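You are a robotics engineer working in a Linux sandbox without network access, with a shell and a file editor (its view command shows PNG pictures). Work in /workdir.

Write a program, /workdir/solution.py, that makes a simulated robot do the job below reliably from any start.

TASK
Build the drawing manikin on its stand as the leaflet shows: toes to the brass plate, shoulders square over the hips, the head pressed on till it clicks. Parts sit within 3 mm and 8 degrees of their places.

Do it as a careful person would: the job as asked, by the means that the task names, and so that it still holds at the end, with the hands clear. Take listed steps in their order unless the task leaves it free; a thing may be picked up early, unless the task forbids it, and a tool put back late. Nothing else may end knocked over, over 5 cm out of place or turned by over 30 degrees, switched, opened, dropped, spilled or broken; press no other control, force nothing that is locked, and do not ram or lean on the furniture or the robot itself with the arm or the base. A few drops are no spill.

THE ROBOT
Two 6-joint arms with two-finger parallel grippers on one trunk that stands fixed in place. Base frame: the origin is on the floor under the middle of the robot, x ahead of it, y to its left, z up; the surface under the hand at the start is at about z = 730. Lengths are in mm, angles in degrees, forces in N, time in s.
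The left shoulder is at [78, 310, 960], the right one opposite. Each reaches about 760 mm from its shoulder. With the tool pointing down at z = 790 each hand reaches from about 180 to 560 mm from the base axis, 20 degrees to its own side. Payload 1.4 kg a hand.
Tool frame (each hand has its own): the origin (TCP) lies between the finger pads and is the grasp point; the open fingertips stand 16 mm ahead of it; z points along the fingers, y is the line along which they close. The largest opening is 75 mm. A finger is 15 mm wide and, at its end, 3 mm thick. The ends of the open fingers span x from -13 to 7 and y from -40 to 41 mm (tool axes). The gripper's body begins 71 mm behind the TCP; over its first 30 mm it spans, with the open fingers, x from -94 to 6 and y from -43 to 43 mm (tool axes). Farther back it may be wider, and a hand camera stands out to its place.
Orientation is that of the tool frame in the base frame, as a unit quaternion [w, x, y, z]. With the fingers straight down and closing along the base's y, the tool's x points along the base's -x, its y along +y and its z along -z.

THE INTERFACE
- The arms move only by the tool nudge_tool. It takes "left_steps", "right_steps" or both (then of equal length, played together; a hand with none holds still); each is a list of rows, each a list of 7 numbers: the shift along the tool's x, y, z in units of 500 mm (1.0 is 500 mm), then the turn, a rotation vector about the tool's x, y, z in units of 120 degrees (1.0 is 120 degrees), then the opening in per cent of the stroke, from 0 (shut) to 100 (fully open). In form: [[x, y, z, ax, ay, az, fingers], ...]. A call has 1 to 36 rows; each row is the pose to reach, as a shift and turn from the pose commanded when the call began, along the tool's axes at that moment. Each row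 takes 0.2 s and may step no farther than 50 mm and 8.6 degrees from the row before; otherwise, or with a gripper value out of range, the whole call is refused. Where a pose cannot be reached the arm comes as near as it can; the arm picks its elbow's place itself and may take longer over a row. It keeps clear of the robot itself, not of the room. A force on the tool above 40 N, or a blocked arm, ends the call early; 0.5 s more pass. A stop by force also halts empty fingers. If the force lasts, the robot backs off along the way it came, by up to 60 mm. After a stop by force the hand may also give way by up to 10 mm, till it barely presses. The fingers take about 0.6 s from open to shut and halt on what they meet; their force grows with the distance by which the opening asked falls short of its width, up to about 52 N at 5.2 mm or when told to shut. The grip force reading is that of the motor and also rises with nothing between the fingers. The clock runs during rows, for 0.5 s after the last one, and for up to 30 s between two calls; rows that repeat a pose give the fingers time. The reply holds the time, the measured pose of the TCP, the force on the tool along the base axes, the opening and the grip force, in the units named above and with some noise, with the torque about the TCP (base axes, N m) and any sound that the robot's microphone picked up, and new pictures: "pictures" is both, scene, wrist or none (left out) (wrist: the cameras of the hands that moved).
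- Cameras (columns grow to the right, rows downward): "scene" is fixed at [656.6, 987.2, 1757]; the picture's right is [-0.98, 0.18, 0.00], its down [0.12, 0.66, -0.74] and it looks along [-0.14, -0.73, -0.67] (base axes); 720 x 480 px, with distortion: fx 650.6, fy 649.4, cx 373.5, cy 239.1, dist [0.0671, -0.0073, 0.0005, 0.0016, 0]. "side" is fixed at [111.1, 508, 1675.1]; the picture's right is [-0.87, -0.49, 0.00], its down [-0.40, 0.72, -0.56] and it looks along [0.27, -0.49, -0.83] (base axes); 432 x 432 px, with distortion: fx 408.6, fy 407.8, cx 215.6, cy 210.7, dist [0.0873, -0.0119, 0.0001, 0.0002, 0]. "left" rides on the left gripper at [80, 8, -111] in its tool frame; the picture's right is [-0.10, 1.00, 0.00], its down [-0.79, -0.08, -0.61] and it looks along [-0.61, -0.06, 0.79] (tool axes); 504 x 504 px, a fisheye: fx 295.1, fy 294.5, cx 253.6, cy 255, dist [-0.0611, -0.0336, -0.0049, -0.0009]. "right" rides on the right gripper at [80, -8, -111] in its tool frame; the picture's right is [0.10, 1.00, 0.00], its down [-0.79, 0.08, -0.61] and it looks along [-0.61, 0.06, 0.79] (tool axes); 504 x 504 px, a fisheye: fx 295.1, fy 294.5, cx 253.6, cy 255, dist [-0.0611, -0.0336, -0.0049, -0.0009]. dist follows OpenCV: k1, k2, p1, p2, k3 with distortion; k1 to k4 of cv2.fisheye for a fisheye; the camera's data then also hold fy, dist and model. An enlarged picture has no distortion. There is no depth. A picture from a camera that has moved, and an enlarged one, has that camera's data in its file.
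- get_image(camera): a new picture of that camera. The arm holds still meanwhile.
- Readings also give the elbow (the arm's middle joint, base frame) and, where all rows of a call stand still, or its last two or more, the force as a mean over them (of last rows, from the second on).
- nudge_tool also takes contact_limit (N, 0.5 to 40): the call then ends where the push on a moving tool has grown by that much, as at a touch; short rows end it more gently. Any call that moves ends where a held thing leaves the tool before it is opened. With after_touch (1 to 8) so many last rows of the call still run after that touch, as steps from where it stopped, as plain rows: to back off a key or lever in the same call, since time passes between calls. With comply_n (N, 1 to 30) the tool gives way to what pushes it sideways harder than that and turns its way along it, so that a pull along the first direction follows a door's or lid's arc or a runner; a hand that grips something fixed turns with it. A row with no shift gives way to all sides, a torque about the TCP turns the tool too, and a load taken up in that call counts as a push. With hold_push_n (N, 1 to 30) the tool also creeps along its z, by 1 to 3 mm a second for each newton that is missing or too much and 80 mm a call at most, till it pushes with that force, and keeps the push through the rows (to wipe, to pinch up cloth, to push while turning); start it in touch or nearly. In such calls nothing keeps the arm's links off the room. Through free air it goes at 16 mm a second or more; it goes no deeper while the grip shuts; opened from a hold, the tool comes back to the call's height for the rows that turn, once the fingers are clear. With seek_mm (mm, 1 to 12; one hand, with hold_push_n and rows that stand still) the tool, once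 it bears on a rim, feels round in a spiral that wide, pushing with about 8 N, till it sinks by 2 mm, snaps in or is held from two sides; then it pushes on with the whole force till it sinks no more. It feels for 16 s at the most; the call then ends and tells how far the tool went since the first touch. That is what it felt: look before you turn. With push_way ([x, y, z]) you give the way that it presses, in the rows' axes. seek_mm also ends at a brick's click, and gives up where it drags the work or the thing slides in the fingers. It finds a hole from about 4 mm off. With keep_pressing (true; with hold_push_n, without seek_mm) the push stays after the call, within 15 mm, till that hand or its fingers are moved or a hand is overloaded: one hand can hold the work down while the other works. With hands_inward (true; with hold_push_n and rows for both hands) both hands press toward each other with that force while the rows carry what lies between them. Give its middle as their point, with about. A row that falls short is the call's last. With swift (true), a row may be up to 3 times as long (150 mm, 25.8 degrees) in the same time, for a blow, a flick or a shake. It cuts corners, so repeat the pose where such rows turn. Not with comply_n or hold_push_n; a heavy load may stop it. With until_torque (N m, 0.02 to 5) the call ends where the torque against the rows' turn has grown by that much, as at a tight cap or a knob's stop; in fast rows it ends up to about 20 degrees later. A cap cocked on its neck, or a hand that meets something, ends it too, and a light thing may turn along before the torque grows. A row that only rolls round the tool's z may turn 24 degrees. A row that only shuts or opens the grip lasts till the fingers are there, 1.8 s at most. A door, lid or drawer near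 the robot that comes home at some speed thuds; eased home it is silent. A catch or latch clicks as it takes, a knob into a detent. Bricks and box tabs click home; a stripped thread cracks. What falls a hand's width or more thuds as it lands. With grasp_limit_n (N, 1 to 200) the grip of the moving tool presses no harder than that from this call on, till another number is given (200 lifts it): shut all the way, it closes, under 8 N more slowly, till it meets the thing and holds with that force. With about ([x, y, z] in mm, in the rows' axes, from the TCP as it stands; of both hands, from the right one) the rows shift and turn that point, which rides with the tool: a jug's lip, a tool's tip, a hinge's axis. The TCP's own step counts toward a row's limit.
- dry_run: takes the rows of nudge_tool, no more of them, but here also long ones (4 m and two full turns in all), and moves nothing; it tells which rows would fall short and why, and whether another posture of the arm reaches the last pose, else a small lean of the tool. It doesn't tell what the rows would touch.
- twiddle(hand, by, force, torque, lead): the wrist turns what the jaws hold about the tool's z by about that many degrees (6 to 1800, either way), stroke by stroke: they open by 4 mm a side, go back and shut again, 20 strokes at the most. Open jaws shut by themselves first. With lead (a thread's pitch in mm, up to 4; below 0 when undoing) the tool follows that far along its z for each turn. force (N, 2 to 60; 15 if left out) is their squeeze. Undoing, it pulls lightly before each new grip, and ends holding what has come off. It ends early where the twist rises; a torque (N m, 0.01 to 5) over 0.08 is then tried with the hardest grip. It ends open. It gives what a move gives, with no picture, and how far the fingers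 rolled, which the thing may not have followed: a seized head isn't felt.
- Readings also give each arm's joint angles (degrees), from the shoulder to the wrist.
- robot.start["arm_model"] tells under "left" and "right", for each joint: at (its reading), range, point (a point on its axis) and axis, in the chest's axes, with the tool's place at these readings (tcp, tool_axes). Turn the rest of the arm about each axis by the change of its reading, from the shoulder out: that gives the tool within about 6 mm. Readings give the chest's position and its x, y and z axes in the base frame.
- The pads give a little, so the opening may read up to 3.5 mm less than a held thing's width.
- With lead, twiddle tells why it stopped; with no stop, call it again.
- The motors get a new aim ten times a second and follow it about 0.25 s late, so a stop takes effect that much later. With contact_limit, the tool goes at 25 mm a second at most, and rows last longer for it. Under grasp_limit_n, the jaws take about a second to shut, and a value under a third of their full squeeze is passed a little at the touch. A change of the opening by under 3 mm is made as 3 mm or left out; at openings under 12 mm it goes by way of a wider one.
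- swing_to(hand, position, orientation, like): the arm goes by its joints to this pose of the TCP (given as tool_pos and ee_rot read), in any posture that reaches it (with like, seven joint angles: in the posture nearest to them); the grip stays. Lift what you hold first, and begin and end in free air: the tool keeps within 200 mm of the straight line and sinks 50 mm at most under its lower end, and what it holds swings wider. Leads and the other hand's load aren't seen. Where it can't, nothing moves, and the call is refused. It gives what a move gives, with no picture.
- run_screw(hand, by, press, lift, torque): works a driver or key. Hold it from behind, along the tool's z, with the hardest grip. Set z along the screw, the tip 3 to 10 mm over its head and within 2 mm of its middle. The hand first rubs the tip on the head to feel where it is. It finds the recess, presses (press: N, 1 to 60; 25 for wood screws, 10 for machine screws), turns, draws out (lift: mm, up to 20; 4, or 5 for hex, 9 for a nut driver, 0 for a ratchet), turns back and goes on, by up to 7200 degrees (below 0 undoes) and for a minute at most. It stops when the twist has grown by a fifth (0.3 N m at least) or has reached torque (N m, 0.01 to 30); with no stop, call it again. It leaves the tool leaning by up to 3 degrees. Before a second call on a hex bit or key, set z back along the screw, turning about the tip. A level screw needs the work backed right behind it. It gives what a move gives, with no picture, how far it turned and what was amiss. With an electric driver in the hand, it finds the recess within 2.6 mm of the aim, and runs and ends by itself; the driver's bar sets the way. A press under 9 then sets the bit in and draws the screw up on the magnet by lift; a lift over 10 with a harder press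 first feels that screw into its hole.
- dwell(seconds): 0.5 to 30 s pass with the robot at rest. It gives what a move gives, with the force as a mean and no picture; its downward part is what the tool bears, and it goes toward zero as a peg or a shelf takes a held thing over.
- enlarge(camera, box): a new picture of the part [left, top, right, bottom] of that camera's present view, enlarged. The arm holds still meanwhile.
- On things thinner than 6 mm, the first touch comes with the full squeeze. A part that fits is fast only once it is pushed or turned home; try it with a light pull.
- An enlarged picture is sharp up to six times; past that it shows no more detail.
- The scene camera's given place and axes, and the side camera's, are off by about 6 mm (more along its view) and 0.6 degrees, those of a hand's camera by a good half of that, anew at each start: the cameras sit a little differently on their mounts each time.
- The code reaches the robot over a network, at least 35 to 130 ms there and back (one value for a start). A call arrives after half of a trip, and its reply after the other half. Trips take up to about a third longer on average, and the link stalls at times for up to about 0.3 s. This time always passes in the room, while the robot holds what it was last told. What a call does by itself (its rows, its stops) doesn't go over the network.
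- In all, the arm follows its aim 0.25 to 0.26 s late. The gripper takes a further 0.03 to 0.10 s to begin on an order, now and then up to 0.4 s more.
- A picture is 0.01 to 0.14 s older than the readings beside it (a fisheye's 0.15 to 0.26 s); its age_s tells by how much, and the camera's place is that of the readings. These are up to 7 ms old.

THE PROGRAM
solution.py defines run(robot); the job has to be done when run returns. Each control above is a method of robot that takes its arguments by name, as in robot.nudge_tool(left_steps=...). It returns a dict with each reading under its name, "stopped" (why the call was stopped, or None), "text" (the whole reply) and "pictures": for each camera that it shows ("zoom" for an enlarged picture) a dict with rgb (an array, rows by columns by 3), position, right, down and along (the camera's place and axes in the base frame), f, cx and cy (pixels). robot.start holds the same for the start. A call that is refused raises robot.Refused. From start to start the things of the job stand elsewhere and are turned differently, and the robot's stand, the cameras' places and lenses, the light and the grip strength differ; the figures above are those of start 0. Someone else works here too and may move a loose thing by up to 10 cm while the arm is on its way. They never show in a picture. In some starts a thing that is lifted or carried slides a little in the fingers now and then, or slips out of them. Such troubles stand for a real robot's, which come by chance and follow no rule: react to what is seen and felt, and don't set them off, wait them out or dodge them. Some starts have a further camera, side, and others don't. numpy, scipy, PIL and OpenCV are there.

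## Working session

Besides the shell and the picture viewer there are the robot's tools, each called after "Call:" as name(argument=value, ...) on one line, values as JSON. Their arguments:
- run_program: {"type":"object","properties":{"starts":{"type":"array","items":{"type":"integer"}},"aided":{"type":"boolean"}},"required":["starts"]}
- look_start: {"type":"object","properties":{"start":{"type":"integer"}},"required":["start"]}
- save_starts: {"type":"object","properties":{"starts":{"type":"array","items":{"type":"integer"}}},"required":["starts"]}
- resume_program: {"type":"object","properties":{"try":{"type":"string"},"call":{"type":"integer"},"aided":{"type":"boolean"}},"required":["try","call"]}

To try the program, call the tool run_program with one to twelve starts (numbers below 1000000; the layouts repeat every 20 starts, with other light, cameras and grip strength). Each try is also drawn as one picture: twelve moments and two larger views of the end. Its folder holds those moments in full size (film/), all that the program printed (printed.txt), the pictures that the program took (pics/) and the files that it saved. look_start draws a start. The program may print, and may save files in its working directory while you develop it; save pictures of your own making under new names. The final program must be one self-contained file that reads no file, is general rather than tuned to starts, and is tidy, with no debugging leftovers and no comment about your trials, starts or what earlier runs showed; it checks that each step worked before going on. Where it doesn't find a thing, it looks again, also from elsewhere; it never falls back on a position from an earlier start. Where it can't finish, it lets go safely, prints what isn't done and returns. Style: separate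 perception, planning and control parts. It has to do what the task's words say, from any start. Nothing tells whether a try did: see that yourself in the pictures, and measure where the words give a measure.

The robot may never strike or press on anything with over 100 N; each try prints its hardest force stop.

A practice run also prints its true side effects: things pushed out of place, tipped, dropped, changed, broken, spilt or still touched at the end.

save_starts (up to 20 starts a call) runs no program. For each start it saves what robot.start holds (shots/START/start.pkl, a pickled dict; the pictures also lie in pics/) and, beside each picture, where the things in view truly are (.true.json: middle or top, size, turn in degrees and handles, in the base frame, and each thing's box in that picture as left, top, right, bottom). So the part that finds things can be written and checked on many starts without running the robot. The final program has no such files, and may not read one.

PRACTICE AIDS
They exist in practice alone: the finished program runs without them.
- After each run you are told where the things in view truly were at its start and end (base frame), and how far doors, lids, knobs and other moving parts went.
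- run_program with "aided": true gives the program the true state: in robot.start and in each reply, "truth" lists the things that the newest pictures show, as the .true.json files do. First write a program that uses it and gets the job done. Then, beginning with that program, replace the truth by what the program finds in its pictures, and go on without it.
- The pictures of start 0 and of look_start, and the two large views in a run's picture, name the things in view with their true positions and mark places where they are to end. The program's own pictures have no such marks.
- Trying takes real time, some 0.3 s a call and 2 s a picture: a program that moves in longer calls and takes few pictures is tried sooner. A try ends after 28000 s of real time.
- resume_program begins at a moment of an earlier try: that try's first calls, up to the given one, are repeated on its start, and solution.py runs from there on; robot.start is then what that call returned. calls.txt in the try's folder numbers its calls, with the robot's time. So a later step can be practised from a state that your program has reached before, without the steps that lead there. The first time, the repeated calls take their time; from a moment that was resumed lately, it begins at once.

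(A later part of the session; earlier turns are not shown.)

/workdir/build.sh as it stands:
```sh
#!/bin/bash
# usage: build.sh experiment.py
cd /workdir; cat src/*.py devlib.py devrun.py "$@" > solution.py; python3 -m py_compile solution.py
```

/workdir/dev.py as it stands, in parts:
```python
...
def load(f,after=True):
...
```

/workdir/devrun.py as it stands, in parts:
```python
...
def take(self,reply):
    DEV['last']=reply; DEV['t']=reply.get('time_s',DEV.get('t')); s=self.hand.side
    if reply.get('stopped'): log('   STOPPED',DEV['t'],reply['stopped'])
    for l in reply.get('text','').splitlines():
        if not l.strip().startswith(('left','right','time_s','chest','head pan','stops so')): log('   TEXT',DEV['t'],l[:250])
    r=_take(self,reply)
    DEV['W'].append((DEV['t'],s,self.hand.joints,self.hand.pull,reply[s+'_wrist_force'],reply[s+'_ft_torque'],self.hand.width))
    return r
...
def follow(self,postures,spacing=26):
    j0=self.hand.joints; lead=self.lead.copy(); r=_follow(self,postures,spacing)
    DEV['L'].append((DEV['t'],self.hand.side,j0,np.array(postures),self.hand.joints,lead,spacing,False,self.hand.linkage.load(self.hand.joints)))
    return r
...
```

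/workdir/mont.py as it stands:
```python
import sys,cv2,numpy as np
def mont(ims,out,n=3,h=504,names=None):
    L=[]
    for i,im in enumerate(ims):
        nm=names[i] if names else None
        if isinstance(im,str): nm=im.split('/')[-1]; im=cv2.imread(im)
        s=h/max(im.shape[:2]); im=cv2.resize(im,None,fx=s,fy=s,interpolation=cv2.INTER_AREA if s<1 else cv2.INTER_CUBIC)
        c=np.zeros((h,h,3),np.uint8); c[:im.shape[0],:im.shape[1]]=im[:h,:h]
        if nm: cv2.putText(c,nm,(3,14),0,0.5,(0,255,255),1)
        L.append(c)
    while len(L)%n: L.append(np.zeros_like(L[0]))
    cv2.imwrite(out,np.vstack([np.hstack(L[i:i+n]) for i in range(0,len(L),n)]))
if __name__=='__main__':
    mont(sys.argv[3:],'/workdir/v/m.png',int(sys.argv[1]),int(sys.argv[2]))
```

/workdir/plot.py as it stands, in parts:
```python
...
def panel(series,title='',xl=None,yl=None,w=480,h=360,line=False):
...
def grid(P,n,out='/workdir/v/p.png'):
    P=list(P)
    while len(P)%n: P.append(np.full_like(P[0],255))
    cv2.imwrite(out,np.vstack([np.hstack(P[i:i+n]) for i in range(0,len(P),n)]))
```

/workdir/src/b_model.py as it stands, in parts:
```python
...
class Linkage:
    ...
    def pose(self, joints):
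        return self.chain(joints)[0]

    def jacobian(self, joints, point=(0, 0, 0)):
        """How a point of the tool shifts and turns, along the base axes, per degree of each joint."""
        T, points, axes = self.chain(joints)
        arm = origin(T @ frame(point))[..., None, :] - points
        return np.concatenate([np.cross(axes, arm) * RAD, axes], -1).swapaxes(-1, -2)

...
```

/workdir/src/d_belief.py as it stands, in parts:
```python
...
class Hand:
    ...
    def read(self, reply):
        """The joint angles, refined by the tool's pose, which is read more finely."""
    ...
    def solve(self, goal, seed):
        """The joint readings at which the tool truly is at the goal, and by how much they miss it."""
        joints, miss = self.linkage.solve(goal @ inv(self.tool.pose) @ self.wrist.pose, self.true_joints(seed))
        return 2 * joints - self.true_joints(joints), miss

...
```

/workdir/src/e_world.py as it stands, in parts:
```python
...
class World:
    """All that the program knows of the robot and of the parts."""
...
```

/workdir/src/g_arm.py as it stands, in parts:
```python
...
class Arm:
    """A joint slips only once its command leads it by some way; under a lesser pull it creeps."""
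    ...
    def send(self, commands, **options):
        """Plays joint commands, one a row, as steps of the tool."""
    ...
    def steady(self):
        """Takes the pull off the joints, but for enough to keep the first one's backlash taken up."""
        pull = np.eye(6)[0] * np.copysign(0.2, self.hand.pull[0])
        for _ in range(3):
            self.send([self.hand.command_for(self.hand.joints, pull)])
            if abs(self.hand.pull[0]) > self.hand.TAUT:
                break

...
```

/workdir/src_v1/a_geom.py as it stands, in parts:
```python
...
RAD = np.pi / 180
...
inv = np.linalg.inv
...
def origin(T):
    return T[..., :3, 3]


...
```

```bash
cd /workdir && for s in 7; do echo "#### $s"; cat runs/020_start$s/printed.txt; awk '/===== left forearm/{f=1} f' runs/020_start$s/log.txt | grep -v "      fit" | cut -c1-200 | head -50; done; cat t9.py t11.py
```

```text
#### 7
right hand: the right hand does not go onto its pin
left hand: the right hand cannot set the hand down as it holds it
left hand: the right hand cannot set the hand down as it holds it
left hand: the right hand cannot set the hand down as it holds it
left hand: the right hand cannot set the hand down as it holds it
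left hand: the right hand cannot set the hand down as it holds it
Stopped: the left hand could not be put on.
  fill t=4268.6 c=1168 ===== left forearm real 3200 cpu 127 None
  creep t=4353.6 c=1188 [-0.11 -0.18 -0.05]
  take_hold t=4357.6 c=1190 left width 19.4 21 38.9
  pick t=4360.0 c=1192 (0, 50) off [ 0.15 -0.41 -2.27] inhand [ 1.   -0.05 -0.43 -0.76  2.29  0.62] m 0.92 ([457.0, 266.0, 805.0], -90.0, 1)
  fetch t=4360.0 c=1192
  bring t=4371.3 c=1195 (1, 52) 0.2 [12. 14. 60. 50. 83. 34.] watch (60, 75)
  measure_at t=4372.1 c=1198 right hand [-2.69  0.07 37.08  2.83 -1.96  2.18] gap 23.1 m 0.96 lean [ 2.   2.9 -1.3] own [-1.8  0.1  0.5  0.1 -1.4  1.6] ([518.0, 145.0, 1174.0], -88.0, 29)
  measure_at t=4375.2 c=1202 right hand [ 1.69  2.51 20.79  0.1  -0.17  0.74] gap 6.8 m 0.98 lean [ 2.2  2.8 -1.3] own [-1.6  0.1  0.4  0.3 -1.2  2. ] ([523.0, 139.0, 1158.0], -90.0, 32)
  creep t=4535.8 c=1228 [-0.56 -1.38 -0.33]
  measure_at t=4536.6 c=1231 right hand [ 0.48  0.76 16.79  0.73  0.32  0.88] gap 2.8 m 0.97 lean [ 2.9  2.6 -1.3] own [-1.   0.4  0.3  0.8 -1.2  2.2] ([522.0, 136.0, 1156.0], -89.0, 31)
  creep t=4564.3 c=1236 [-0.26 -0.25 -0.23]
  measure_at t=4565.1 c=1239 right hand [ 0.57  0.93 16.38  0.83  0.29  1.56] gap 2.4 m 0.97 lean [ 2.7  2.3 -1.3] own [-1.1  0.4  0.3  1.  -1.4  2.8] ([522.0, 135.0, 1155.0], -89.0, 31)
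  creep t=4598.8 c=1245 [-0.15 -0.27 -0.31]
  measure_at t=4599.6 c=1248 right hand [-0.   -0.35 16.29  0.87  0.35  1.64] gap 2.3 m 0.97 lean [ 2.8  2.5 -1.4] own [-1.1  0.5  0.4  1.  -1.3  3. ] ([521.0, 134.0, 1156.0], -89.0, 31)
  creep t=4660.3 c=1258 [-0.6  -2.41 -4.77]
  measure_at t=4661.1 c=1261 right hand [ 0.69 -0.59 16.3   1.01  0.31  1.91] gap 2.3 m 0.97 lean [ 3.1  2.9 -1.6] own [-1.   0.5  0.3  1.1 -1.4  3.1] ([522.0, 134.0, 1156.0], -89.0, 31)
  creep t=4702.1 c=1268 [-0.64 -0.28 -2.05]
  measure_at t=4702.9 c=1271 right hand [ 0.82 -0.39 18.05  1.07  0.48  1.76] gap 4.0 m 0.96 lean [ 2.8  2.5 -1.4] own [-1.2  0.5  0.4  1.2 -1.1  2.9] ([522.0, 135.0, 1158.0], -89.0, 31)
  creep t=4743.8 c=1278 [-0.54 -0.94 -4.33]
  measure_at t=4744.6 c=1281 right hand [ 0.69 -1.05 20.19  1.02  0.36  1.76] gap 6.2 m 0.97 lean [ 2.7  2.4 -1.4] own [-1.3  0.5  0.4  1.2 -1.1  3. ] ([522.0, 136.0, 1160.0], -89.0, 31)
  creep t=4818.6 c=1293 [-0.24 -1.28 -2.55]
  measure_at t=4819.4 c=1296 right hand [ 0.05 -0.61 18.37  1.03  0.56  2.07] gap 4.4 m 0.97 lean [ 2.9  2.4 -1.4] own [-1.1  0.5  0.3  1.2 -1.   3.2] ([521.0, 135.0, 1158.0], -88.0, 31)
  measure_at t=4822.3 c=1300 right hand [ 0.63  1.89 23.51 -0.   -0.32  0.54] gap 9.5 m 0.98 lean [ 3.   2.1 -1.3] own [-1.   0.5  0.3  1.1 -1.1  3.3] ([522.0, 140.0, 1161.0], -90.0, 32)
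  creep t=4889.7 c=1311 [-0.47 -5.8  -8.1 ]
  measure_at t=4890.5 c=1314 right hand [ 0.15 -0.73 25.25  0.24 -0.27  0.42] gap 11.2 m 0.99 lean [ 3.4  3.1 -1.7] own [-0.6  0.6  0.2  1.4 -1.   3.2] ([521.0, 139.0, 1163.0], -90.0, 32)
  measure_at t=4893.9 c=1319 right hand [-0.4   0.69 19.06 -0.02  0.03  0.53] gap 5.1 m 0.95 lean [ 3.   2.3 -1.4] own [-1.   0.7  0.3  1.4 -1.3  3.7] ([521.0, 137.0, 1158.0], -90.0, 32)
  creep t=4973.8 c=1333 [-0.3  -0.8  -0.89]
  measure_at t=4974.6 c=1336 right hand [ 0.2  -0.35 16.86  0.09  0.22  1.34] gap 2.9 m 0.94 lean [ 3.1  2.4 -1.5] own [-1.   0.7  0.3  1.5 -1.4  4.5] ([521.0, 135.0, 1156.0], -90.0, 32)
  creep t=5015.5 c=1343 [-0.2  -3.37 -5.15]
  measure_at t=5016.2 c=1346 right hand [ 0.21 -0.71 17.    0.16  0.2   1.72] gap 3.0 m 0.94 lean [ 3.4  3.  -1.7] own [-0.8  0.8  0.3  1.5 -1.4  4.8] ([521.0, 135.0, 1156.0], -89.0, 32)
  creep t=5064.8 c=1355 [-0.13 -0.29 -0.14]
  measure_at t=5065.6 c=1358 right hand [ 0.29  1.35 16.47  0.17  0.45  2.35] gap 2.5 m 0.95 lean [ 3.2  2.3 -1.5] own [-1.   0.8  0.3  1.6 -1.4  5.2] ([522.0, 136.0, 1155.0], -89.0, 32)
  measure_at t=5068.4 c=1362 right hand [ 1.19  1.59 21.31  0.13 -0.49  0.03] gap 7.3 m 0.99 lean [ 3.3  2.3 -1.4] own [-0.9  0.8  0.3  1.5 -1.4  5.3] ([522.0, 139.0, 1159.0], -91.0, 32)
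  creep t=5155.6 c=1376 [-0.11 -0.11  0.19]
  !engage Trouble the right hand does not go onto its pin
  !mount Trouble the right hand does not go onto its pin
  recover t=5163.2 c=1379
  bring t=5170.5 c=1382 (-6, 51) 0.1 [10. 13. 63. 46. 75. 31.] watch (60, 75)
  measure_at t=5171.3 c=1385 right hand [-4.61 -2.84 37.04  2.26 -0.35  0.85] gap 23.0 m 0.97 lean [ 2.4  2.2 -1.4] own [-0.4  0.1  0.   0.2  0.1  0.4] ([517.0, 143.0, 1175.0], -90.0, 30)
  measure_at t=5174.6 c=1389 right hand [ 0.47  2.11 20.2   0.07 -0.48  0.44] gap 6.2 m 0.97 lean [ 2.6  2.1 -1.3] own [-0.3  0.1  0.   0.1  0.1  0.7] ([522.0, 139.0, 1158.0], -90.0, 32)
  creep t=5248.4 c=1401 [-0.36 -1.45 -3.84]
  measure_at t=5249.2 c=1404 right hand [ 0.15 -0.93 19.7   0.12 -0.16  0.45] gap 5.7 m 0.97 lean [ 2.8  2.1 -1.3] own [-0.2  0.1  0.   0.2  0.4  1. ] ([521.0, 136.0, 1159.0], -90.0, 32)
  creep t=5342.5 c=1419 [-0.11  0.03 -2.35]
  measure_at t=5343.3 c=1422 right hand [ 0.24 -1.39 17.86  0.12  0.36  0.99] gap 3.9 m 1.0 lean [ 2.9  2.  -1.3] own [-0.2  0.1 -0.   0.2  0.6  1.4] ([521.0, 135.0, 1158.0], -89.0, 32)
  creep t=5384.2 c=1429 [-0.34 -1.04 -3.18]
  measure_at t=5385.0 c=1432 right hand [ 0.37 -0.48 19.16  0.11  0.65  1.44] gap 5.2 m 0.97 lean [ 2.8  1.8 -1.2] own [-0.3  0.1 -0.   0.3  1.   1.7] ([522.0, 136.0, 1158.0], -88.0, 32)
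  creep t=5477.0 c=1448 [-0.23 -0.54 -0.01]
  measure_at t=5477.8 c=1451 right hand [-0.01  0.26 16.14  0.21  0.95  3.12] gap 2.1 m 0.96 lean [ 1.7  2.5 -1.5] own [-1.1  0.2  0.1  0.3  0.7  3.1] ([521.0, 135.0, 1155.0], -86.0, 32)
  measure_at t=5480.8 c=1455 right hand [ 1.13  0.4  22.07  0.03 -0.59  0.76] gap 8.1 m 0.99 lean [ 1.9  2.5 -1.4] own [-0.8  0.1  0.1  0.3  0.8  3.6] ([522.0, 138.0, 1160.0], -90.0, 32)
  creep t=5521.6 c=1462 [-0.32 -3.7  -7.17]
exec(open('dev.py').read())
d,a,b=sys.argv[1],float(sys.argv[2]),float(sys.argv[3])
st=pickle.load(open('shots/2/start.pkl','rb')); Wd=World(st); H={h.side:h for h in Wd.hands}
W,L=pickle.load(open(d+'/W.pkl','rb')); last=None
for t,s,j,p,f,tq,w in W:
    if a<t<b:
        tau=-(H[s].linkage.jacobian(j).T@np.r_[np.array(f)/RAD/1000,tq])
        print(round(t,1),s[0],j[1:5],'pull',p[1:5],'d',(j-last)[1:4] if last is not None else '','tau',tau[1:4]); last=j
exec(open('dev.py').read())
from plot import *
rows=[]
for d in sorted(glob.glob('runs/015_start*')):
    st=pickle.load(open(f'shots/{d[-1]}/start.pkl','rb')); H={h.side:h for h in World(st).hands}
    W,L=pickle.load(open(d+'/W.pkl','rb'))
    for a,b in zip(W,W[1:]):
        t,s,j,p,f,tq,w=b
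        if a[1]==s and 6<t-a[0]<7.2 and np.abs(p).max()<1.5 and np.abs(j-a[2]).max()<1.5 and not(d[-1]=='2' and t>2615):
            J=H[s].linkage.jacobian(j); J[:3]/=RAD*1000
            rows.append((j,p,a[3],(j-a[2])/(t-a[0]),-np.r_[f,tq],inv(J.T),J))
q,p,p0,v,F,G,J=map(np.array,zip(*rows)); print(len(q))
A=(G[:,:3]*p[:,None]).reshape(-1,6); a=np.linalg.lstsq(A,F[:,:3].ravel(),rcond=None)[0]; print('force gains',a)
A=(G[:,3:]*p[:,None]).reshape(-1,6); a2=np.linalg.lstsq(A,F[:,3:].ravel(),rcond=None)[0]; print('torque gains',a2,F[:,3:].std(0))
a=np.array([.65,.65,.65,.07,.07,.07]); res=F[:,:3]-(G[:,:3]*p[:,None])@a
e=np.linalg.solve(G[:,:3,:3],res[...,None])[...,0]/a[:3]   # pull errors of J1..J3
P=[]
for lo,hi in((30,66),(66,85),(85,140)):
    m=(q[:,2]>lo)&(q[:,2]<=hi); steady=m&(np.abs(p-p0).max(1)<.3)
    print(lo,hi,m.sum(),'pull err mean',e[m].mean(0),'sd',e[m].std(0),'corr',np.corrcoef(e[m].T)[1,2],'slips',(np.abs(v[m][:,1:4])*6.6>.28).mean(0))
    ok=m&(np.abs(v[:,1:4]).max(1)*6.6<.28)
    for j in (0,1,2,3):
        A=np.c_[p[ok,j],p[ok,j]-p0[ok,j],e[ok,min(j,2)],np.ones(ok.sum())]; c=np.linalg.lstsq(A,v[ok,j],rcond=None)[0]; print('   J',j+1,(c*1000).round(1),'res',((v[ok,j]-A@c).std()*6.6).round(3))
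    P.append(panel([(p[m,2],v[m,2]*6.6)],f'J3 {lo}-{hi} step vs believed',xl=(-1.5,1.5),yl=(-.5,.7),w=440,h=300))
    P.append(panel([(p[m,2]+e[m,2],v[m,2]*6.6)],'vs measured',xl=(-1.5,1.5),yl=(-.5,.7),w=440,h=300))
    P.append(panel([(e[m,2],e[m,1])],'e2 vs e3',xl=(-1.5,1.5),yl=(-1.5,1.5),w=440,h=300))
grid(P,3)
```

```bash
cd /workdir && python3 t9.py runs/020_start7 4595 4900 | cut -c1-200
```

```text
4597.9 l [13.35 64.81 45.09 77.91] pull [-0.44  0.17  0.45 -0.  ] d  tau [0.43 0.8  0.62]
4598.8 l [13.37 64.79 45.1  77.92] pull [-0.02  0.02 -0.01 -0.01] d [ 0.02 -0.02  0.01] tau [-0.46 -0.64 -0.42]
4599.6 l [13.36 64.79 45.1  77.92] pull [ 0.01  0.   -0.    0.  ] d [-0.01 -0.    0.  ] tau [-0.49 -0.74 -0.49]
4606.7 l [13.56 64.8  45.12 77.93] pull [ 0.91  0.18  0.1  -0.02] d [0.2  0.01 0.01] tau [ 0.17 -0.54 -0.62]
4613.3 l [13.62 64.7  45.1  77.87] pull [-0.19  0.05  0.2   0.03] d [ 0.06 -0.09 -0.02] tau [-0.45 -0.8  -0.58]
4619.9 l [13.58 64.76 45.08 77.89] pull [-0.3   0.17  0.45 -0.03] d [-0.04  0.06 -0.01] tau [0.34 0.64 0.49]
4626.5 l [13.6  64.71 45.12 77.89] pull [-0.21  0.27  0.37 -0.01] d [ 0.02 -0.05  0.04] tau [-0.44 -0.6  -0.36]
4633.1 l [13.61 64.6  45.19 77.92] pull [-0.39  0.33  0.38 -0.05] d [ 0.01 -0.11  0.07] tau [-0.36 -0.71 -0.49]
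4639.7 l [13.56 64.58 45.19 77.9 ] pull [-0.09  0.23  0.4   0.02] d [-0.05 -0.01 -0.  ] tau [-0.23 -0.4  -0.24]
4646.3 l [13.58 64.56 45.17 77.92] pull [-0.01  0.25  0.38 -0.02] d [ 0.02 -0.03 -0.02] tau [0.19 0.35 0.27]
4652.9 l [13.6  64.49 45.21 77.92] pull [-0.22  0.29  0.37  0.  ] d [ 0.02 -0.07  0.04] tau [-0.38 -0.58 -0.36]
4659.5 l [13.6  64.43 45.33 77.9 ] pull [-0.24  0.27  0.3   0.01] d [ 0.   -0.05  0.12] tau [-0.48 -0.82 -0.57]
4660.3 l [13.56 64.49 45.22 77.86] pull [ 0.04 -0.06  0.1   0.04] d [-0.04  0.06 -0.1 ] tau [ 0.09 -0.04 -0.1 ]
4661.1 l [13.6  64.45 45.24 77.82] pull [-0.04  0.04 -0.02  0.03] d [ 0.04 -0.04  0.02] tau [-0.43 -0.78 -0.57]
4668.2 l [13.6  64.39 45.31 77.8 ] pull [-0.67  0.28  0.45  0.02] d [-0.01 -0.06  0.07] tau [-0.2   0.31  0.44]
4674.8 l [13.54 64.48 45.26 77.81] pull [-0.33  0.14  0.5  -0.01] d [-0.06  0.08 -0.05] tau [-0.05  0.17  0.2 ]
4681.5 l [13.56 64.4  45.33 77.88] pull [-0.26  0.29  0.35 -0.07] d [ 0.02 -0.07  0.07] tau [-0.24 -0.46 -0.32]
4688.1 l [13.54 64.38 45.33 77.88] pull [-0.15  0.24  0.4  -0.01] d [-0.02 -0.02  0.  ] tau [-0.54 -0.54 -0.24]
4694.7 l [13.59 64.27 45.38 77.82] pull [-0.19  0.33  0.35  0.05] d [ 0.05 -0.11  0.05] tau [-0.26 -0.69 -0.53]
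4701.3 l [13.58 64.2  45.42 77.79] pull [-0.22  0.28  0.38  0.02] d [-0.01 -0.06  0.04] tau [-0.74 -1.08 -0.68]
4702.1 l [13.59 64.21 45.4  77.82] pull [-0.01 -0.01  0.01 -0.03] d [ 0.01  0.01 -0.01] tau [-1.08 -1.54 -1.02]
4702.9 l [13.59 64.2  45.4  77.82] pull [0.   0.01 0.   0.  ] d [-0.   -0.01 -0.  ] tau [-0.8  -1.19 -0.8 ]
4710.0 l [13.55 64.2  45.39 77.81] pull [-0.45  0.22  0.48 -0.  ] d [-0.04 -0.   -0.01] tau [0.56 0.82 0.57]
4716.6 l [13.5  64.19 45.41 77.83] pull [-0.58  0.22  0.48 -0.05] d [-0.04 -0.01  0.02] tau [-0.24 -0.16 -0.03]
4723.2 l [13.52 64.07 45.5  77.89] pull [-0.34  0.33  0.35 -0.06] d [ 0.01 -0.12  0.09] tau [-0.78 -1.18 -0.78]
4729.8 l [13.57 63.92 45.66 77.8 ] pull [-0.39  0.36  0.29  0.07] d [ 0.05 -0.15  0.16] tau [-0.65 -1.3  -0.96]
4736.4 l [13.56 63.9  45.61 77.8 ] pull [-0.07  0.23  0.44 -0.  ] d [-0.02 -0.02 -0.05] tau [-0.94 -1.28 -0.83]
4743.0 l [13.59 63.77 45.68 77.78] pull [-0.28  0.34  0.35  0.02] d [ 0.03 -0.13  0.07] tau [-0.36 -0.42 -0.2 ]
4743.8 l [13.57 63.81 45.63 77.78] pull [ 0.02 -0.04  0.05  0.  ] d [-0.02  0.04 -0.05] tau [-0.85 -1.12 -0.7 ]
4744.6 l [13.57 63.81 45.64 77.78] pull [ 0.   -0.   -0.01  0.  ] d [-0.    0.    0.01] tau [-0.72 -1.32 -0.98]
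4751.7 l [13.53 63.84 45.64 77.78] pull [-0.36  0.18  0.45 -0.01] d [-0.04  0.04  0.  ] tau [0.45 1.01 0.8 ]
4758.3 l [13.5  63.94 45.63 77.78] pull [-0.25  0.12  0.44 -0.  ] d [-0.03  0.09 -0.01] tau [0.46 1.06 0.85]
4764.9 l [13.51 63.91 45.72 77.88] pull [-0.12  0.24  0.31 -0.09] d [ 0.01 -0.03  0.08] tau [ 0.05  0.01 -0.01]
4771.5 l [13.48 64.   45.69 77.88] pull [ 0.05  0.13  0.39 -0.02] d [-0.03  0.09 -0.03] tau [-0.21  0.08  0.21]
4778.1 l [13.52 63.98 45.71 77.93] pull [ 0.34  0.22  0.28 -0.07] d [ 0.03 -0.01  0.02] tau [ 0.28 -0.15 -0.28]
4784.7 l [13.57 63.91 45.73 77.88] pull [0.23 0.28 0.29 0.03] d [ 0.05 -0.07  0.02] tau [ 0.02 -0.62 -0.64]
4791.4 l [13.57 63.92 45.75 77.85] pull [-0.02  0.2   0.35  0.02] d [0.   0.01 0.02] tau [0.19 0.09 0.01]
4798.0 l [13.56 63.93 45.75 77.89] pull [ 0.04  0.2   0.37 -0.06] d [-0.    0.01 -0.  ] tau [-0.28 -0.19 -0.06]
4804.6 l [13.55 64.03 45.74 77.82] pull [0.29 0.12 0.32 0.06] d [-0.02  0.09 -0.  ] tau [0.49 0.85 0.63]
4811.2 l [13.62 63.91 45.73 77.9 ] pull [ 0.41 -0.01  0.01 -0.1 ] d [ 0.07 -0.11 -0.01] tau [-0.63 -1.31 -1.01]
4817.8 l [13.61 63.96 45.74 77.77] pull [0.04 0.17 0.36 0.11] d [-0.02  0.04  0.01] tau [-0.13  0.06  0.12]
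4818.6 l [13.61 63.95 45.75 77.81] pull [-0.01  0.   -0.01 -0.03] d [ 0.01 -0.    0.01] tau [-0.01 -0.27 -0.26]
4819.4 l [13.61 63.95 45.74 77.81] pull [ 0. -0.  0.  0.] d [-0.  0. -0.] tau [-0.51 -0.71 -0.46]
4821.5 l [12.01 66.8  42.8  75.41] pull [ 0.    0.47 -0.38 -0.03] d [-1.61  2.85 -2.94] tau [ 0.06 -0.11 -0.14]
4822.3 l [12.04 66.78 42.81 75.42] pull [-0.03  0.02 -0.   -0.01] d [ 0.03 -0.02  0.  ] tau [-0.46 -0.79 -0.54]
4829.4 l [12.05 66.61 42.85 75.38] pull [ 0.04 -0.1  -0.09  0.02] d [ 0.01 -0.17  0.04] tau [-0.79 -1.5  -1.06]
4836.0 l [12.08 66.46 42.87 75.4 ] pull [-0.13 -0.01  0.05 -0.05] d [ 0.03 -0.15  0.02] tau [-1.3  -2.04 -1.37]
4842.6 l [12.08 66.31 43.05 75.46] pull [-0.46  0.21  0.13 -0.09] d [ 0.01 -0.15  0.18] tau [-1.04 -1.33 -0.78]
4849.2 l [12.   66.39 42.98 75.37] pull [ 0.02 -0.01  0.32  0.05] d [-0.08  0.09 -0.08] tau [-0.19  0.07  0.2 ]
4855.8 l [12.05 66.34 43.07 75.48] pull [ 0.55  0.29  0.14 -0.12] d [ 0.04 -0.05  0.1 ] tau [-0.08 -0.25 -0.19]
4862.4 l [12.09 66.26 43.12 75.47] pull [ 0.5   0.11  0.04 -0.01] d [ 0.04 -0.08  0.04] tau [-0.67 -1.19 -0.84]
4869.0 l [12.11 66.2  43.13 75.51] pull [ 0.35  0.28  0.25 -0.06] d [ 0.02 -0.06  0.01] tau [-0.22 -0.77 -0.63]
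4875.6 l [12.16 66.15 43.08 75.39] pull [-0.03  0.28  0.4   0.1 ] d [ 0.05 -0.05 -0.05] tau [0.01 0.06 0.08]
4882.2 l [12.09 66.2  43.11 75.43] pull [-0.64  0.16  0.44 -0.07] d [-0.07  0.05  0.03] tau [0.16 0.37 0.31]
4888.9 l [12.07 66.23 43.15 75.43] pull [ 0.2   0.21  0.28 -0.01] d [-0.02  0.03  0.03] tau [0.3  0.17 0.03]
4889.7 l [12.08 66.22 43.15 75.43] pull [-0.01  0.01 -0.    0.  ] d [ 0.01 -0.01  0.  ] tau [-0.72 -0.84 -0.47]
4890.5 l [12.08 66.22 43.15 75.43] pull [ 0. -0.  0. -0.] d [-0.  0. -0.] tau [-0.77 -0.86 -0.46]
4892.3 l [11.88 67.76 42.01 74.78] pull [-0.18  0.26 -0.3   0.16] d [-0.2   1.54 -1.13] tau [0.96 1.23 0.72]
4893.1 l [11.86 67.8  42.04 74.81] pull [ 0.02 -0.04 -0.03 -0.03] d [-0.02  0.04  0.03] tau [-0.49 -0.68 -0.41]
4893.9 l [11.86 67.8  42.04 74.81] pull [-0.    0.01  0.    0.01] d [ 0.   -0.01 -0.  ] tau [-0.74 -0.83 -0.45]
```

```bash
cd /workdir && cat x8.py; cat plot.py | head -40; cat > x10.py <<'EOF'
def run(robot):
    W=World(robot.start); h=W.hands[0]; a=Arm(robot,W,h); out=[]
    def go(tag,cmd,n=4):
        r=a.send([cmd]*n); out.append((tag,r['time_s'],cmd.copy(),h.read(r),r['left_wrist_force'],r['left_ft_torque']))
    for q0 in ([12,13.5,64,45,78,34],):
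        q0=np.array(q0,float)
        a.follow([h.home]); a.follow([q0+[0,-3,4,0,0,0]]); a.follow([q0]); a.steady()
        c=h.command.copy()
        for i in range(10): go('hold',c)
        for i in range(4):
            r=robot.dwell(seconds=1); out.append(('dwell',r['time_s'],c.copy(),h.read(r),r['left_wrist_force'],r['left_ft_torque']))
        for tag,d in (('sing',[0,-.5,1,-.5,0,0]),('j2',[0,1,0,0,0,0]),('j3',[0,0,1,0,0,0]),('j4',[0,0,0,1,0,0])):
            for k in list(np.arange(0,.5,.04))+list(np.arange(.5,-.5,-.04))+list(np.arange(-.5,0,.04)):
                go(tag,c+k*np.array(d))
        rng=np.random.default_rng(0)
        for i in range(60): go('rand',c+rng.uniform(-.4,.4,6)*[.5,1,1,1,1,1],int(rng.choice([3,12])))
        print(robot.dry_run(left_steps=[[0.001,0,0,0,0,0,100]])['text'])
    pickle.dump(out,open('out.pkl','wb'))
EOF
./build.sh x10.py
```

```text
Builder.fill=lambda self,slot:None
import numpy as np, cv2
COL=[(200,0,0),(0,0,220),(0,150,0),(0,140,220),(180,0,180),(0,0,0),(160,160,0),(120,120,120)]
def panel(series,title='',xl=None,yl=None,w=480,h=360,line=False):
    im=np.full((h,w,3),255,np.uint8)
    X=np.concatenate([np.asarray(s[0],float) for s in series]);Y=np.concatenate([np.asarray(s[1],float) for s in series])
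    xl=xl or (X.min(),X.max()+1e-9); yl=yl or (Y.min(),Y.max()+1e-9)
    fx=lambda x:int(40+(x-xl[0])/(xl[1]-xl[0])*(w-50)); fy=lambda y:int(h-20-(y-yl[0])/(yl[1]-yl[0])*(h-40))
    def ticks(l):
        st=10**np.floor(np.log10((l[1]-l[0])/4)); st*= 5 if (l[1]-l[0])/st>20 else 2 if (l[1]-l[0])/st>10 else 1
        return np.arange(np.ceil(l[0]/st),np.floor(l[1]/st)+1)*st
    for t in ticks(xl): cv2.line(im,(fx(t),20),(fx(t),h-20),(225,)*3 if abs(t)>1e-9 else (150,)*3); cv2.putText(im,f'{t:g}',(fx(t)-10,h-5),0,.35,(0,0,0))
    for t in ticks(yl): cv2.line(im,(40,fy(t)),(w-10,fy(t)),(225,)*3 if abs(t)>1e-9 else (150,)*3); cv2.putText(im,f'{t:.3g}',(2,fy(t)+3),0,.35,(0,0,0))
    for i,s in enumerate(series):
        pts=[(fx(x),fy(y)) for x,y in zip(s[0],s[1]) if np.isfinite(x+y) and abs(x)<1e6 and abs(y)<1e6]
        for p in pts: cv2.circle(im,p,1 if line or len(pts)>500 else 2,COL[i%8],-1)
        if line:
            for a,b in zip(pts,pts[1:]): cv2.line(im,a,b,COL[i%8],1)
    cv2.putText(im,title,(45,14),0,.45,(0,0,0))
    return im
def grid(P,n,out='/workdir/v/p.png'):
    P=list(P)
    while len(P)%n: P.append(np.full_like(P[0],255))
    cv2.imwrite(out,np.vstack([np.hstack(P[i:i+n]) for i in range(0,len(P),n)]))
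```

Call:
run_program(starts=[0])

```text
start 0: the program ran to its end; ended at 434 s after 283 calls; force stops 0; side effects: none; picture: runs/021_start0/film.png
truly, at the start (base frame, mm): manikin shin middle [544.0, 136.0, 792.0], turned -90.0 degrees; manikin thigh middle [555.0, 199.0, 788.0], turned -90.0 degrees; manikin upper arm middle [455.0, 136.0, 776.0], turned -90.0 degrees; manikin forearm middle [455.0, 201.0, 770.0], turned -90.0 degrees; manikin hand middle [455.0, 266.0, 764.0], turned -90.0 degrees; manikin shin middle [544.0, -94.0, 792.0], turned -90.0 degrees; manikin thigh middle [555.0, -157.0, 788.0], turned -90.0 degrees; manikin upper arm middle [455.0, -94.0, 776.0], turned -90.0 degrees; manikin forearm middle [455.0, -159.0, 770.0], turned -90.0 degrees; manikin hand middle [455.0, -224.0, 764.0], turned -90.0 degrees; manikin hips middle [555.0, 276.0, 777.0], turned -90.0 degrees; manikin waist middle [373.0, 171.0, 751.0], turned -90.0 degrees; manikin chest middle [555.0, -264.0, 785.0], turned -90.0 degrees; manikin head middle [373.0, -129.0, 764.0], turned 180.0 degrees; rinsing cup middle [375.0, 441.0, 763.0], turned -90.0 degrees; clamp knob middle [365.0, 536.0, 750.0], turned 180.0 degrees
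truly, at the end (base frame, mm): manikin shin middle [544.0, 136.0, 792.0], turned -90.0 degrees; manikin thigh middle [555.0, 199.0, 788.0], turned -90.0 degrees; manikin upper arm middle [455.0, 136.0, 776.0], turned -90.0 degrees; manikin forearm middle [455.0, 201.0, 770.0], turned -90.0 degrees; manikin hand middle [455.0, 266.0, 764.0], turned -90.0 degrees; manikin shin middle [544.0, -94.0, 792.0], turned -90.0 degrees; manikin thigh middle [555.0, -157.0, 788.0], turned -90.0 degrees; manikin upper arm middle [455.0, -94.0, 776.0], turned -90.0 degrees; manikin forearm middle [455.0, -159.0, 770.0], turned -90.0 degrees; manikin hand middle [455.0, -224.0, 764.0], turned -90.0 degrees; manikin hips middle [555.0, 276.0, 777.0], turned -90.0 degrees; manikin waist middle [373.0, 171.0, 751.0], turned -90.0 degrees; manikin chest middle [555.0, -264.0, 785.0], turned -90.0 degrees; manikin head middle [373.0, -129.0, 764.0], turned 180.0 degrees; manikin parts board middle [485.0, -99.0, 741.0], turned -90.0 degrees; manikin stand middle [520.0, 21.0, 760.0], turned -90.0 degrees
every row is in reach
```

```bash
cd /workdir && cat > t16.py <<'EOF'
exec(open('dev.py').read())
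from plot import *
st=pickle.load(open('shots/0/start.pkl','rb')); h=World(st).hands[0]
out=pickle.load(open(sys.argv[1]+'/out.pkl','rb'))
tag=np.array([o[0] for o in out]); t,c,m,f,tq=(np.array([o[i] for o in out]) for i in range(1,6))
pull=c-m
J=h.linkage.jacobian(m); J[:,:3]/=RAD*1000
tau=-np.einsum('nij,ni->nj',J,np.c_[f,tq])
i=np.arange(len(t))
P=[panel([(i,pull[:,k]) for k in (1,2,3)],'pull J2 J3 J4',line=True,w=1400,h=250),panel([(i,-f[:,k]) for k in range(3)],'-force',line=True,w=1400,h=250),
 panel([(i,-tq[:,k]) for k in range(3)],'-torque',line=True,w=1400,h=250),
 panel([(i,m[:,k]-m[0,k]) for k in (1,2,3)],'motors',line=True,w=1400,h=250)]
grid(P,1)
EOF
python3 t16.py runs/021_start0
```

```text
(no output)
```

View /workdir/v/p.png

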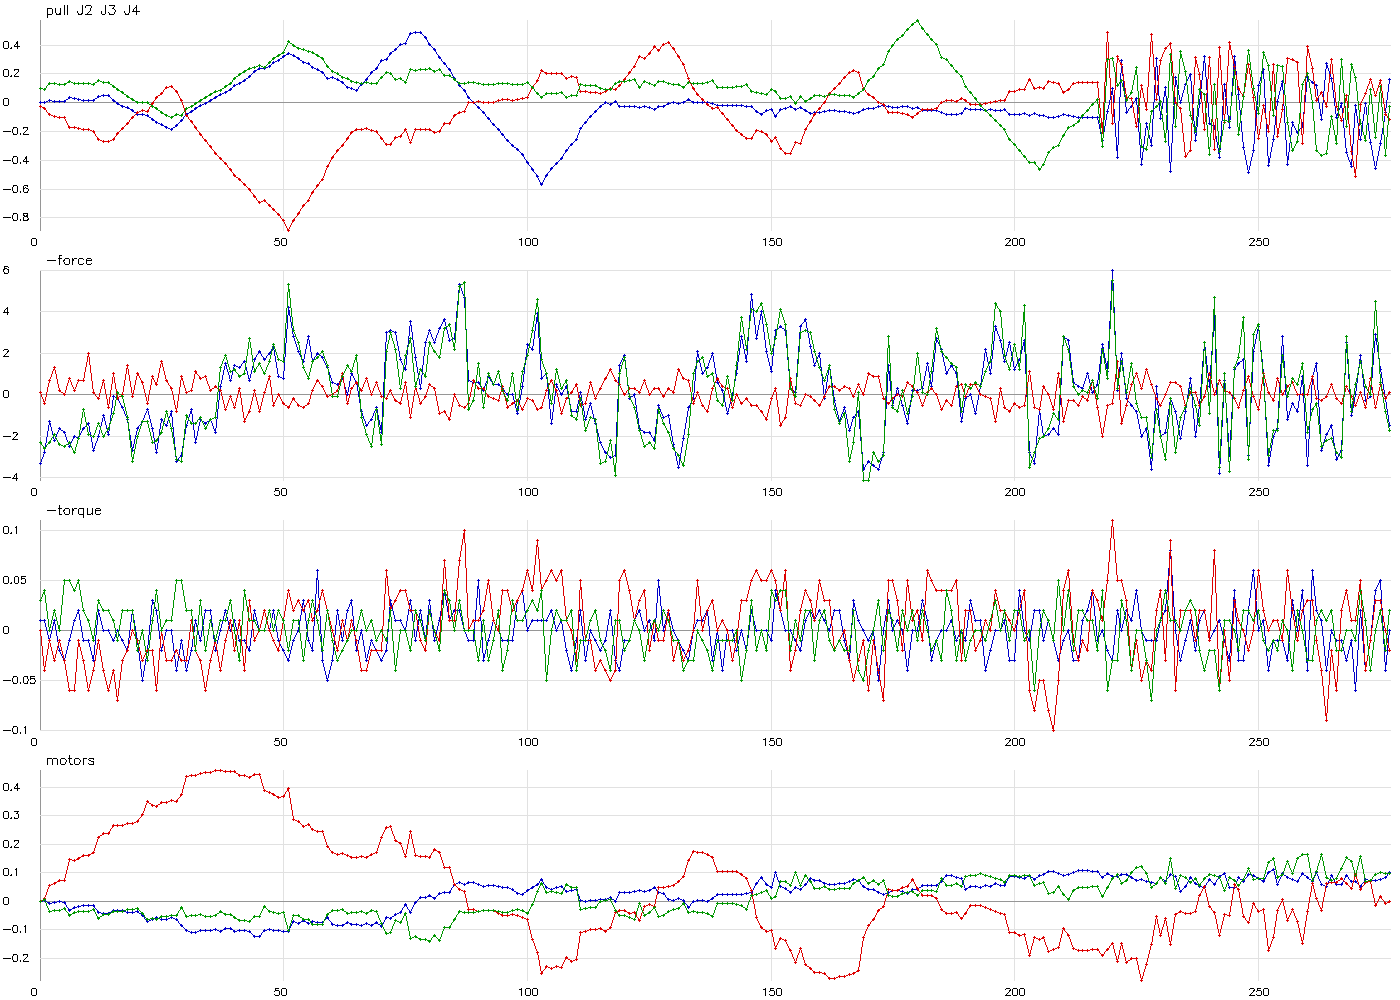

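```bash
cd /workdir && cat > x10.py <<'EOF'
def run(robot):
    W=World(robot.start); h=W.hands[0]; a=Arm(robot,W,h); out=[]
    def rec(tag,r): out.append((tag,r['time_s'],h.command.copy(),h.read(r),r['left_wrist_force'],r['left_ft_torque']))
    def go(tag,cmd,n=4,pre=[]): rec(tag,a.send(list(pre)+[cmd]*n))
    q0=np.array([12,13.5,64,45,78,34],float)
    a.follow([h.home]); a.follow([q0+[0,-3,4,0,0,0]]); a.follow([q0]); a.steady()
    c=h.command.copy(); E=np.eye(6)
    for k in np.r_[np.arange(0,.8,.05),np.arange(.8,-.8,-.05),np.arange(-.8,0,.05)]: go('j6',c+k*E[5])
    for k in np.r_[np.arange(0,.3,.03),np.arange(.3,-.3,-.03),np.arange(-.3,0,.03)]: go('j1',c+k*E[0])
    for amp in (.6,3):
        for i in range(12): go(f'kick{amp}',c,3,[c+amp*E[5]])
        for i in range(12): go(f'dither{amp}',c,3,[c+amp*E[5],c-amp*E[5]]*4)
    for i in range(12): go('ditherJ2',c,3,[c+.5*E[1],c-.5*E[1]]*4)
    rng=np.random.default_rng(0)
    for i in range(24):
        cmd=h.read(a.reply)+rng.uniform(-.3,.3,6)
        T=h.linkage.pose(cmd)
        try:
            r=robot.swing_to(hand='left',position=origin(T).tolist(),orientation=np.roll(Rotation.from_matrix(T[:3,:3]).as_quat(),1).tolist(),like=a.reply['left_joint angles'])
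        except robot.Refused as e: print(e); break
        h.command=cmd; a.take(r); rec('swing',r)
        go('after',cmd)
    pickle.dump(out,open('out.pkl','wb'))
EOF
./build.sh x10.py
cat > t16.py <<'EOF'
exec(open('dev.py').read())
from plot import *
st=pickle.load(open('shots/0/start.pkl','rb')); h=World(st).hands[0]
out=pickle.load(open(sys.argv[1]+'/out.pkl','rb'))
tag=np.array([o[0] for o in out]); t,c,m,f,tq=(np.array([o[i] for o in out]) for i in range(1,6))
pull=c-m
J=h.linkage.jacobian(m); J[:,:3]/=RAD*1000
G=inv(J.swapaxes(1,2)); a=np.array([.65,.65,.65,.07,.07,.07]); res=-f-(G[:,:3]*pull[:,None])@a
e=np.linalg.solve(G[:,:3,:3],res[...,None])[...,0]/a[:3]
i=np.arange(len(t))
print([(k,tag[k]) for k in i if k==0 or tag[k]!=tag[k-1] and tag[k] not in('swing','after')], t[-8:])
P=[panel([(i,pull[:,k]) for k in range(6)],'pull',line=True,w=1400,h=250),panel([(i,e[:,k]) for k in (1,2)],'error J2 J3',line=True,w=1400,h=350),
 panel([(i,m[:,k]-m[0,k]) for k in (1,2,3)],'motors',line=True,w=1400,h=250)]
grid(P,1)
EOF
```

```text
(no output)
```

Call:
run_program(starts=[0])

```text
start 0: the program ran to its end; ended at 337 s after 216 calls; force stops 0; side effects: none; picture: runs/022_start0/film.png
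truly, at the start (base frame, mm): manikin shin middle [544.0, 136.0, 792.0], turned -90.0 degrees; manikin thigh middle [555.0, 199.0, 788.0], turned -90.0 degrees; manikin upper arm middle [455.0, 136.0, 776.0], turned -90.0 degrees; manikin forearm middle [455.0, 201.0, 770.0], turned -90.0 degrees; manikin hand middle [455.0, 266.0, 764.0], turned -90.0 degrees; manikin shin middle [544.0, -94.0, 792.0], turned -90.0 degrees; manikin thigh middle [555.0, -157.0, 788.0], turned -90.0 degrees; manikin upper arm middle [455.0, -94.0, 776.0], turned -90.0 degrees; manikin forearm middle [455.0, -159.0, 770.0], turned -90.0 degrees; manikin hand middle [455.0, -224.0, 764.0], turned -90.0 degrees; manikin hips middle [555.0, 276.0, 777.0], turned -90.0 degrees; manikin waist middle [373.0, 171.0, 751.0], turned -90.0 degrees; manikin chest middle [555.0, -264.0, 785.0], turned -90.0 degrees; manikin head middle [373.0, -129.0, 764.0], turned 180.0 degrees; rinsing cup middle [375.0, 441.0, 763.0], turned -90.0 degrees; clamp knob middle [365.0, 536.0, 750.0], turned 180.0 degrees
truly, at the end (base frame, mm): manikin shin middle [544.0, 136.0, 792.0], turned -90.0 degrees; manikin thigh middle [555.0, 199.0, 788.0], turned -90.0 degrees; manikin upper arm middle [455.0, 136.0, 776.0], turned -90.0 degrees; manikin forearm middle [455.0, 201.0, 770.0], turned -90.0 degrees; manikin hand middle [455.0, 266.0, 764.0], turned -90.0 degrees; manikin shin middle [544.0, -94.0, 792.0], turned -90.0 degrees; manikin thigh middle [555.0, -157.0, 788.0], turned -90.0 degrees; manikin upper arm middle [455.0, -94.0, 776.0], turned -90.0 degrees; manikin forearm middle [455.0, -159.0, 770.0], turned -90.0 degrees; manikin hand middle [455.0, -224.0, 764.0], turned -90.0 degrees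; manikin hips middle [555.0, 276.0, 777.0], turned -90.0 degrees; manikin waist middle [373.0, 171.0, 751.0], turned -90.0 degrees; manikin chest middle [555.0, -264.0, 785.0], turned -90.0 degrees; manikin head middle [373.0, -129.0, 764.0], turned 180.0 degrees; manikin parts board middle [485.0, -99.0, 741.0], turned -90.0 degrees; manikin stand middle [520.0, 21.0, 760.0], turned -90.0 degrees
```

```bash
cd /workdir && python3 t16.py runs/022_start0
```

```text
[(np.int64(0), np.str_('j6')), (np.int64(64), np.str_('j1')), (np.int64(104), np.str_('kick0.6')), (np.int64(116), np.str_('dither0.6')), (np.int64(128), np.str_('kick3')), (np.int64(140), np.str_('dither3')), (np.int64(152), np.str_('ditherJ2'))] [328.7 330.1 330.9 332.3 333.1 334.5 335.3 336.6]
```

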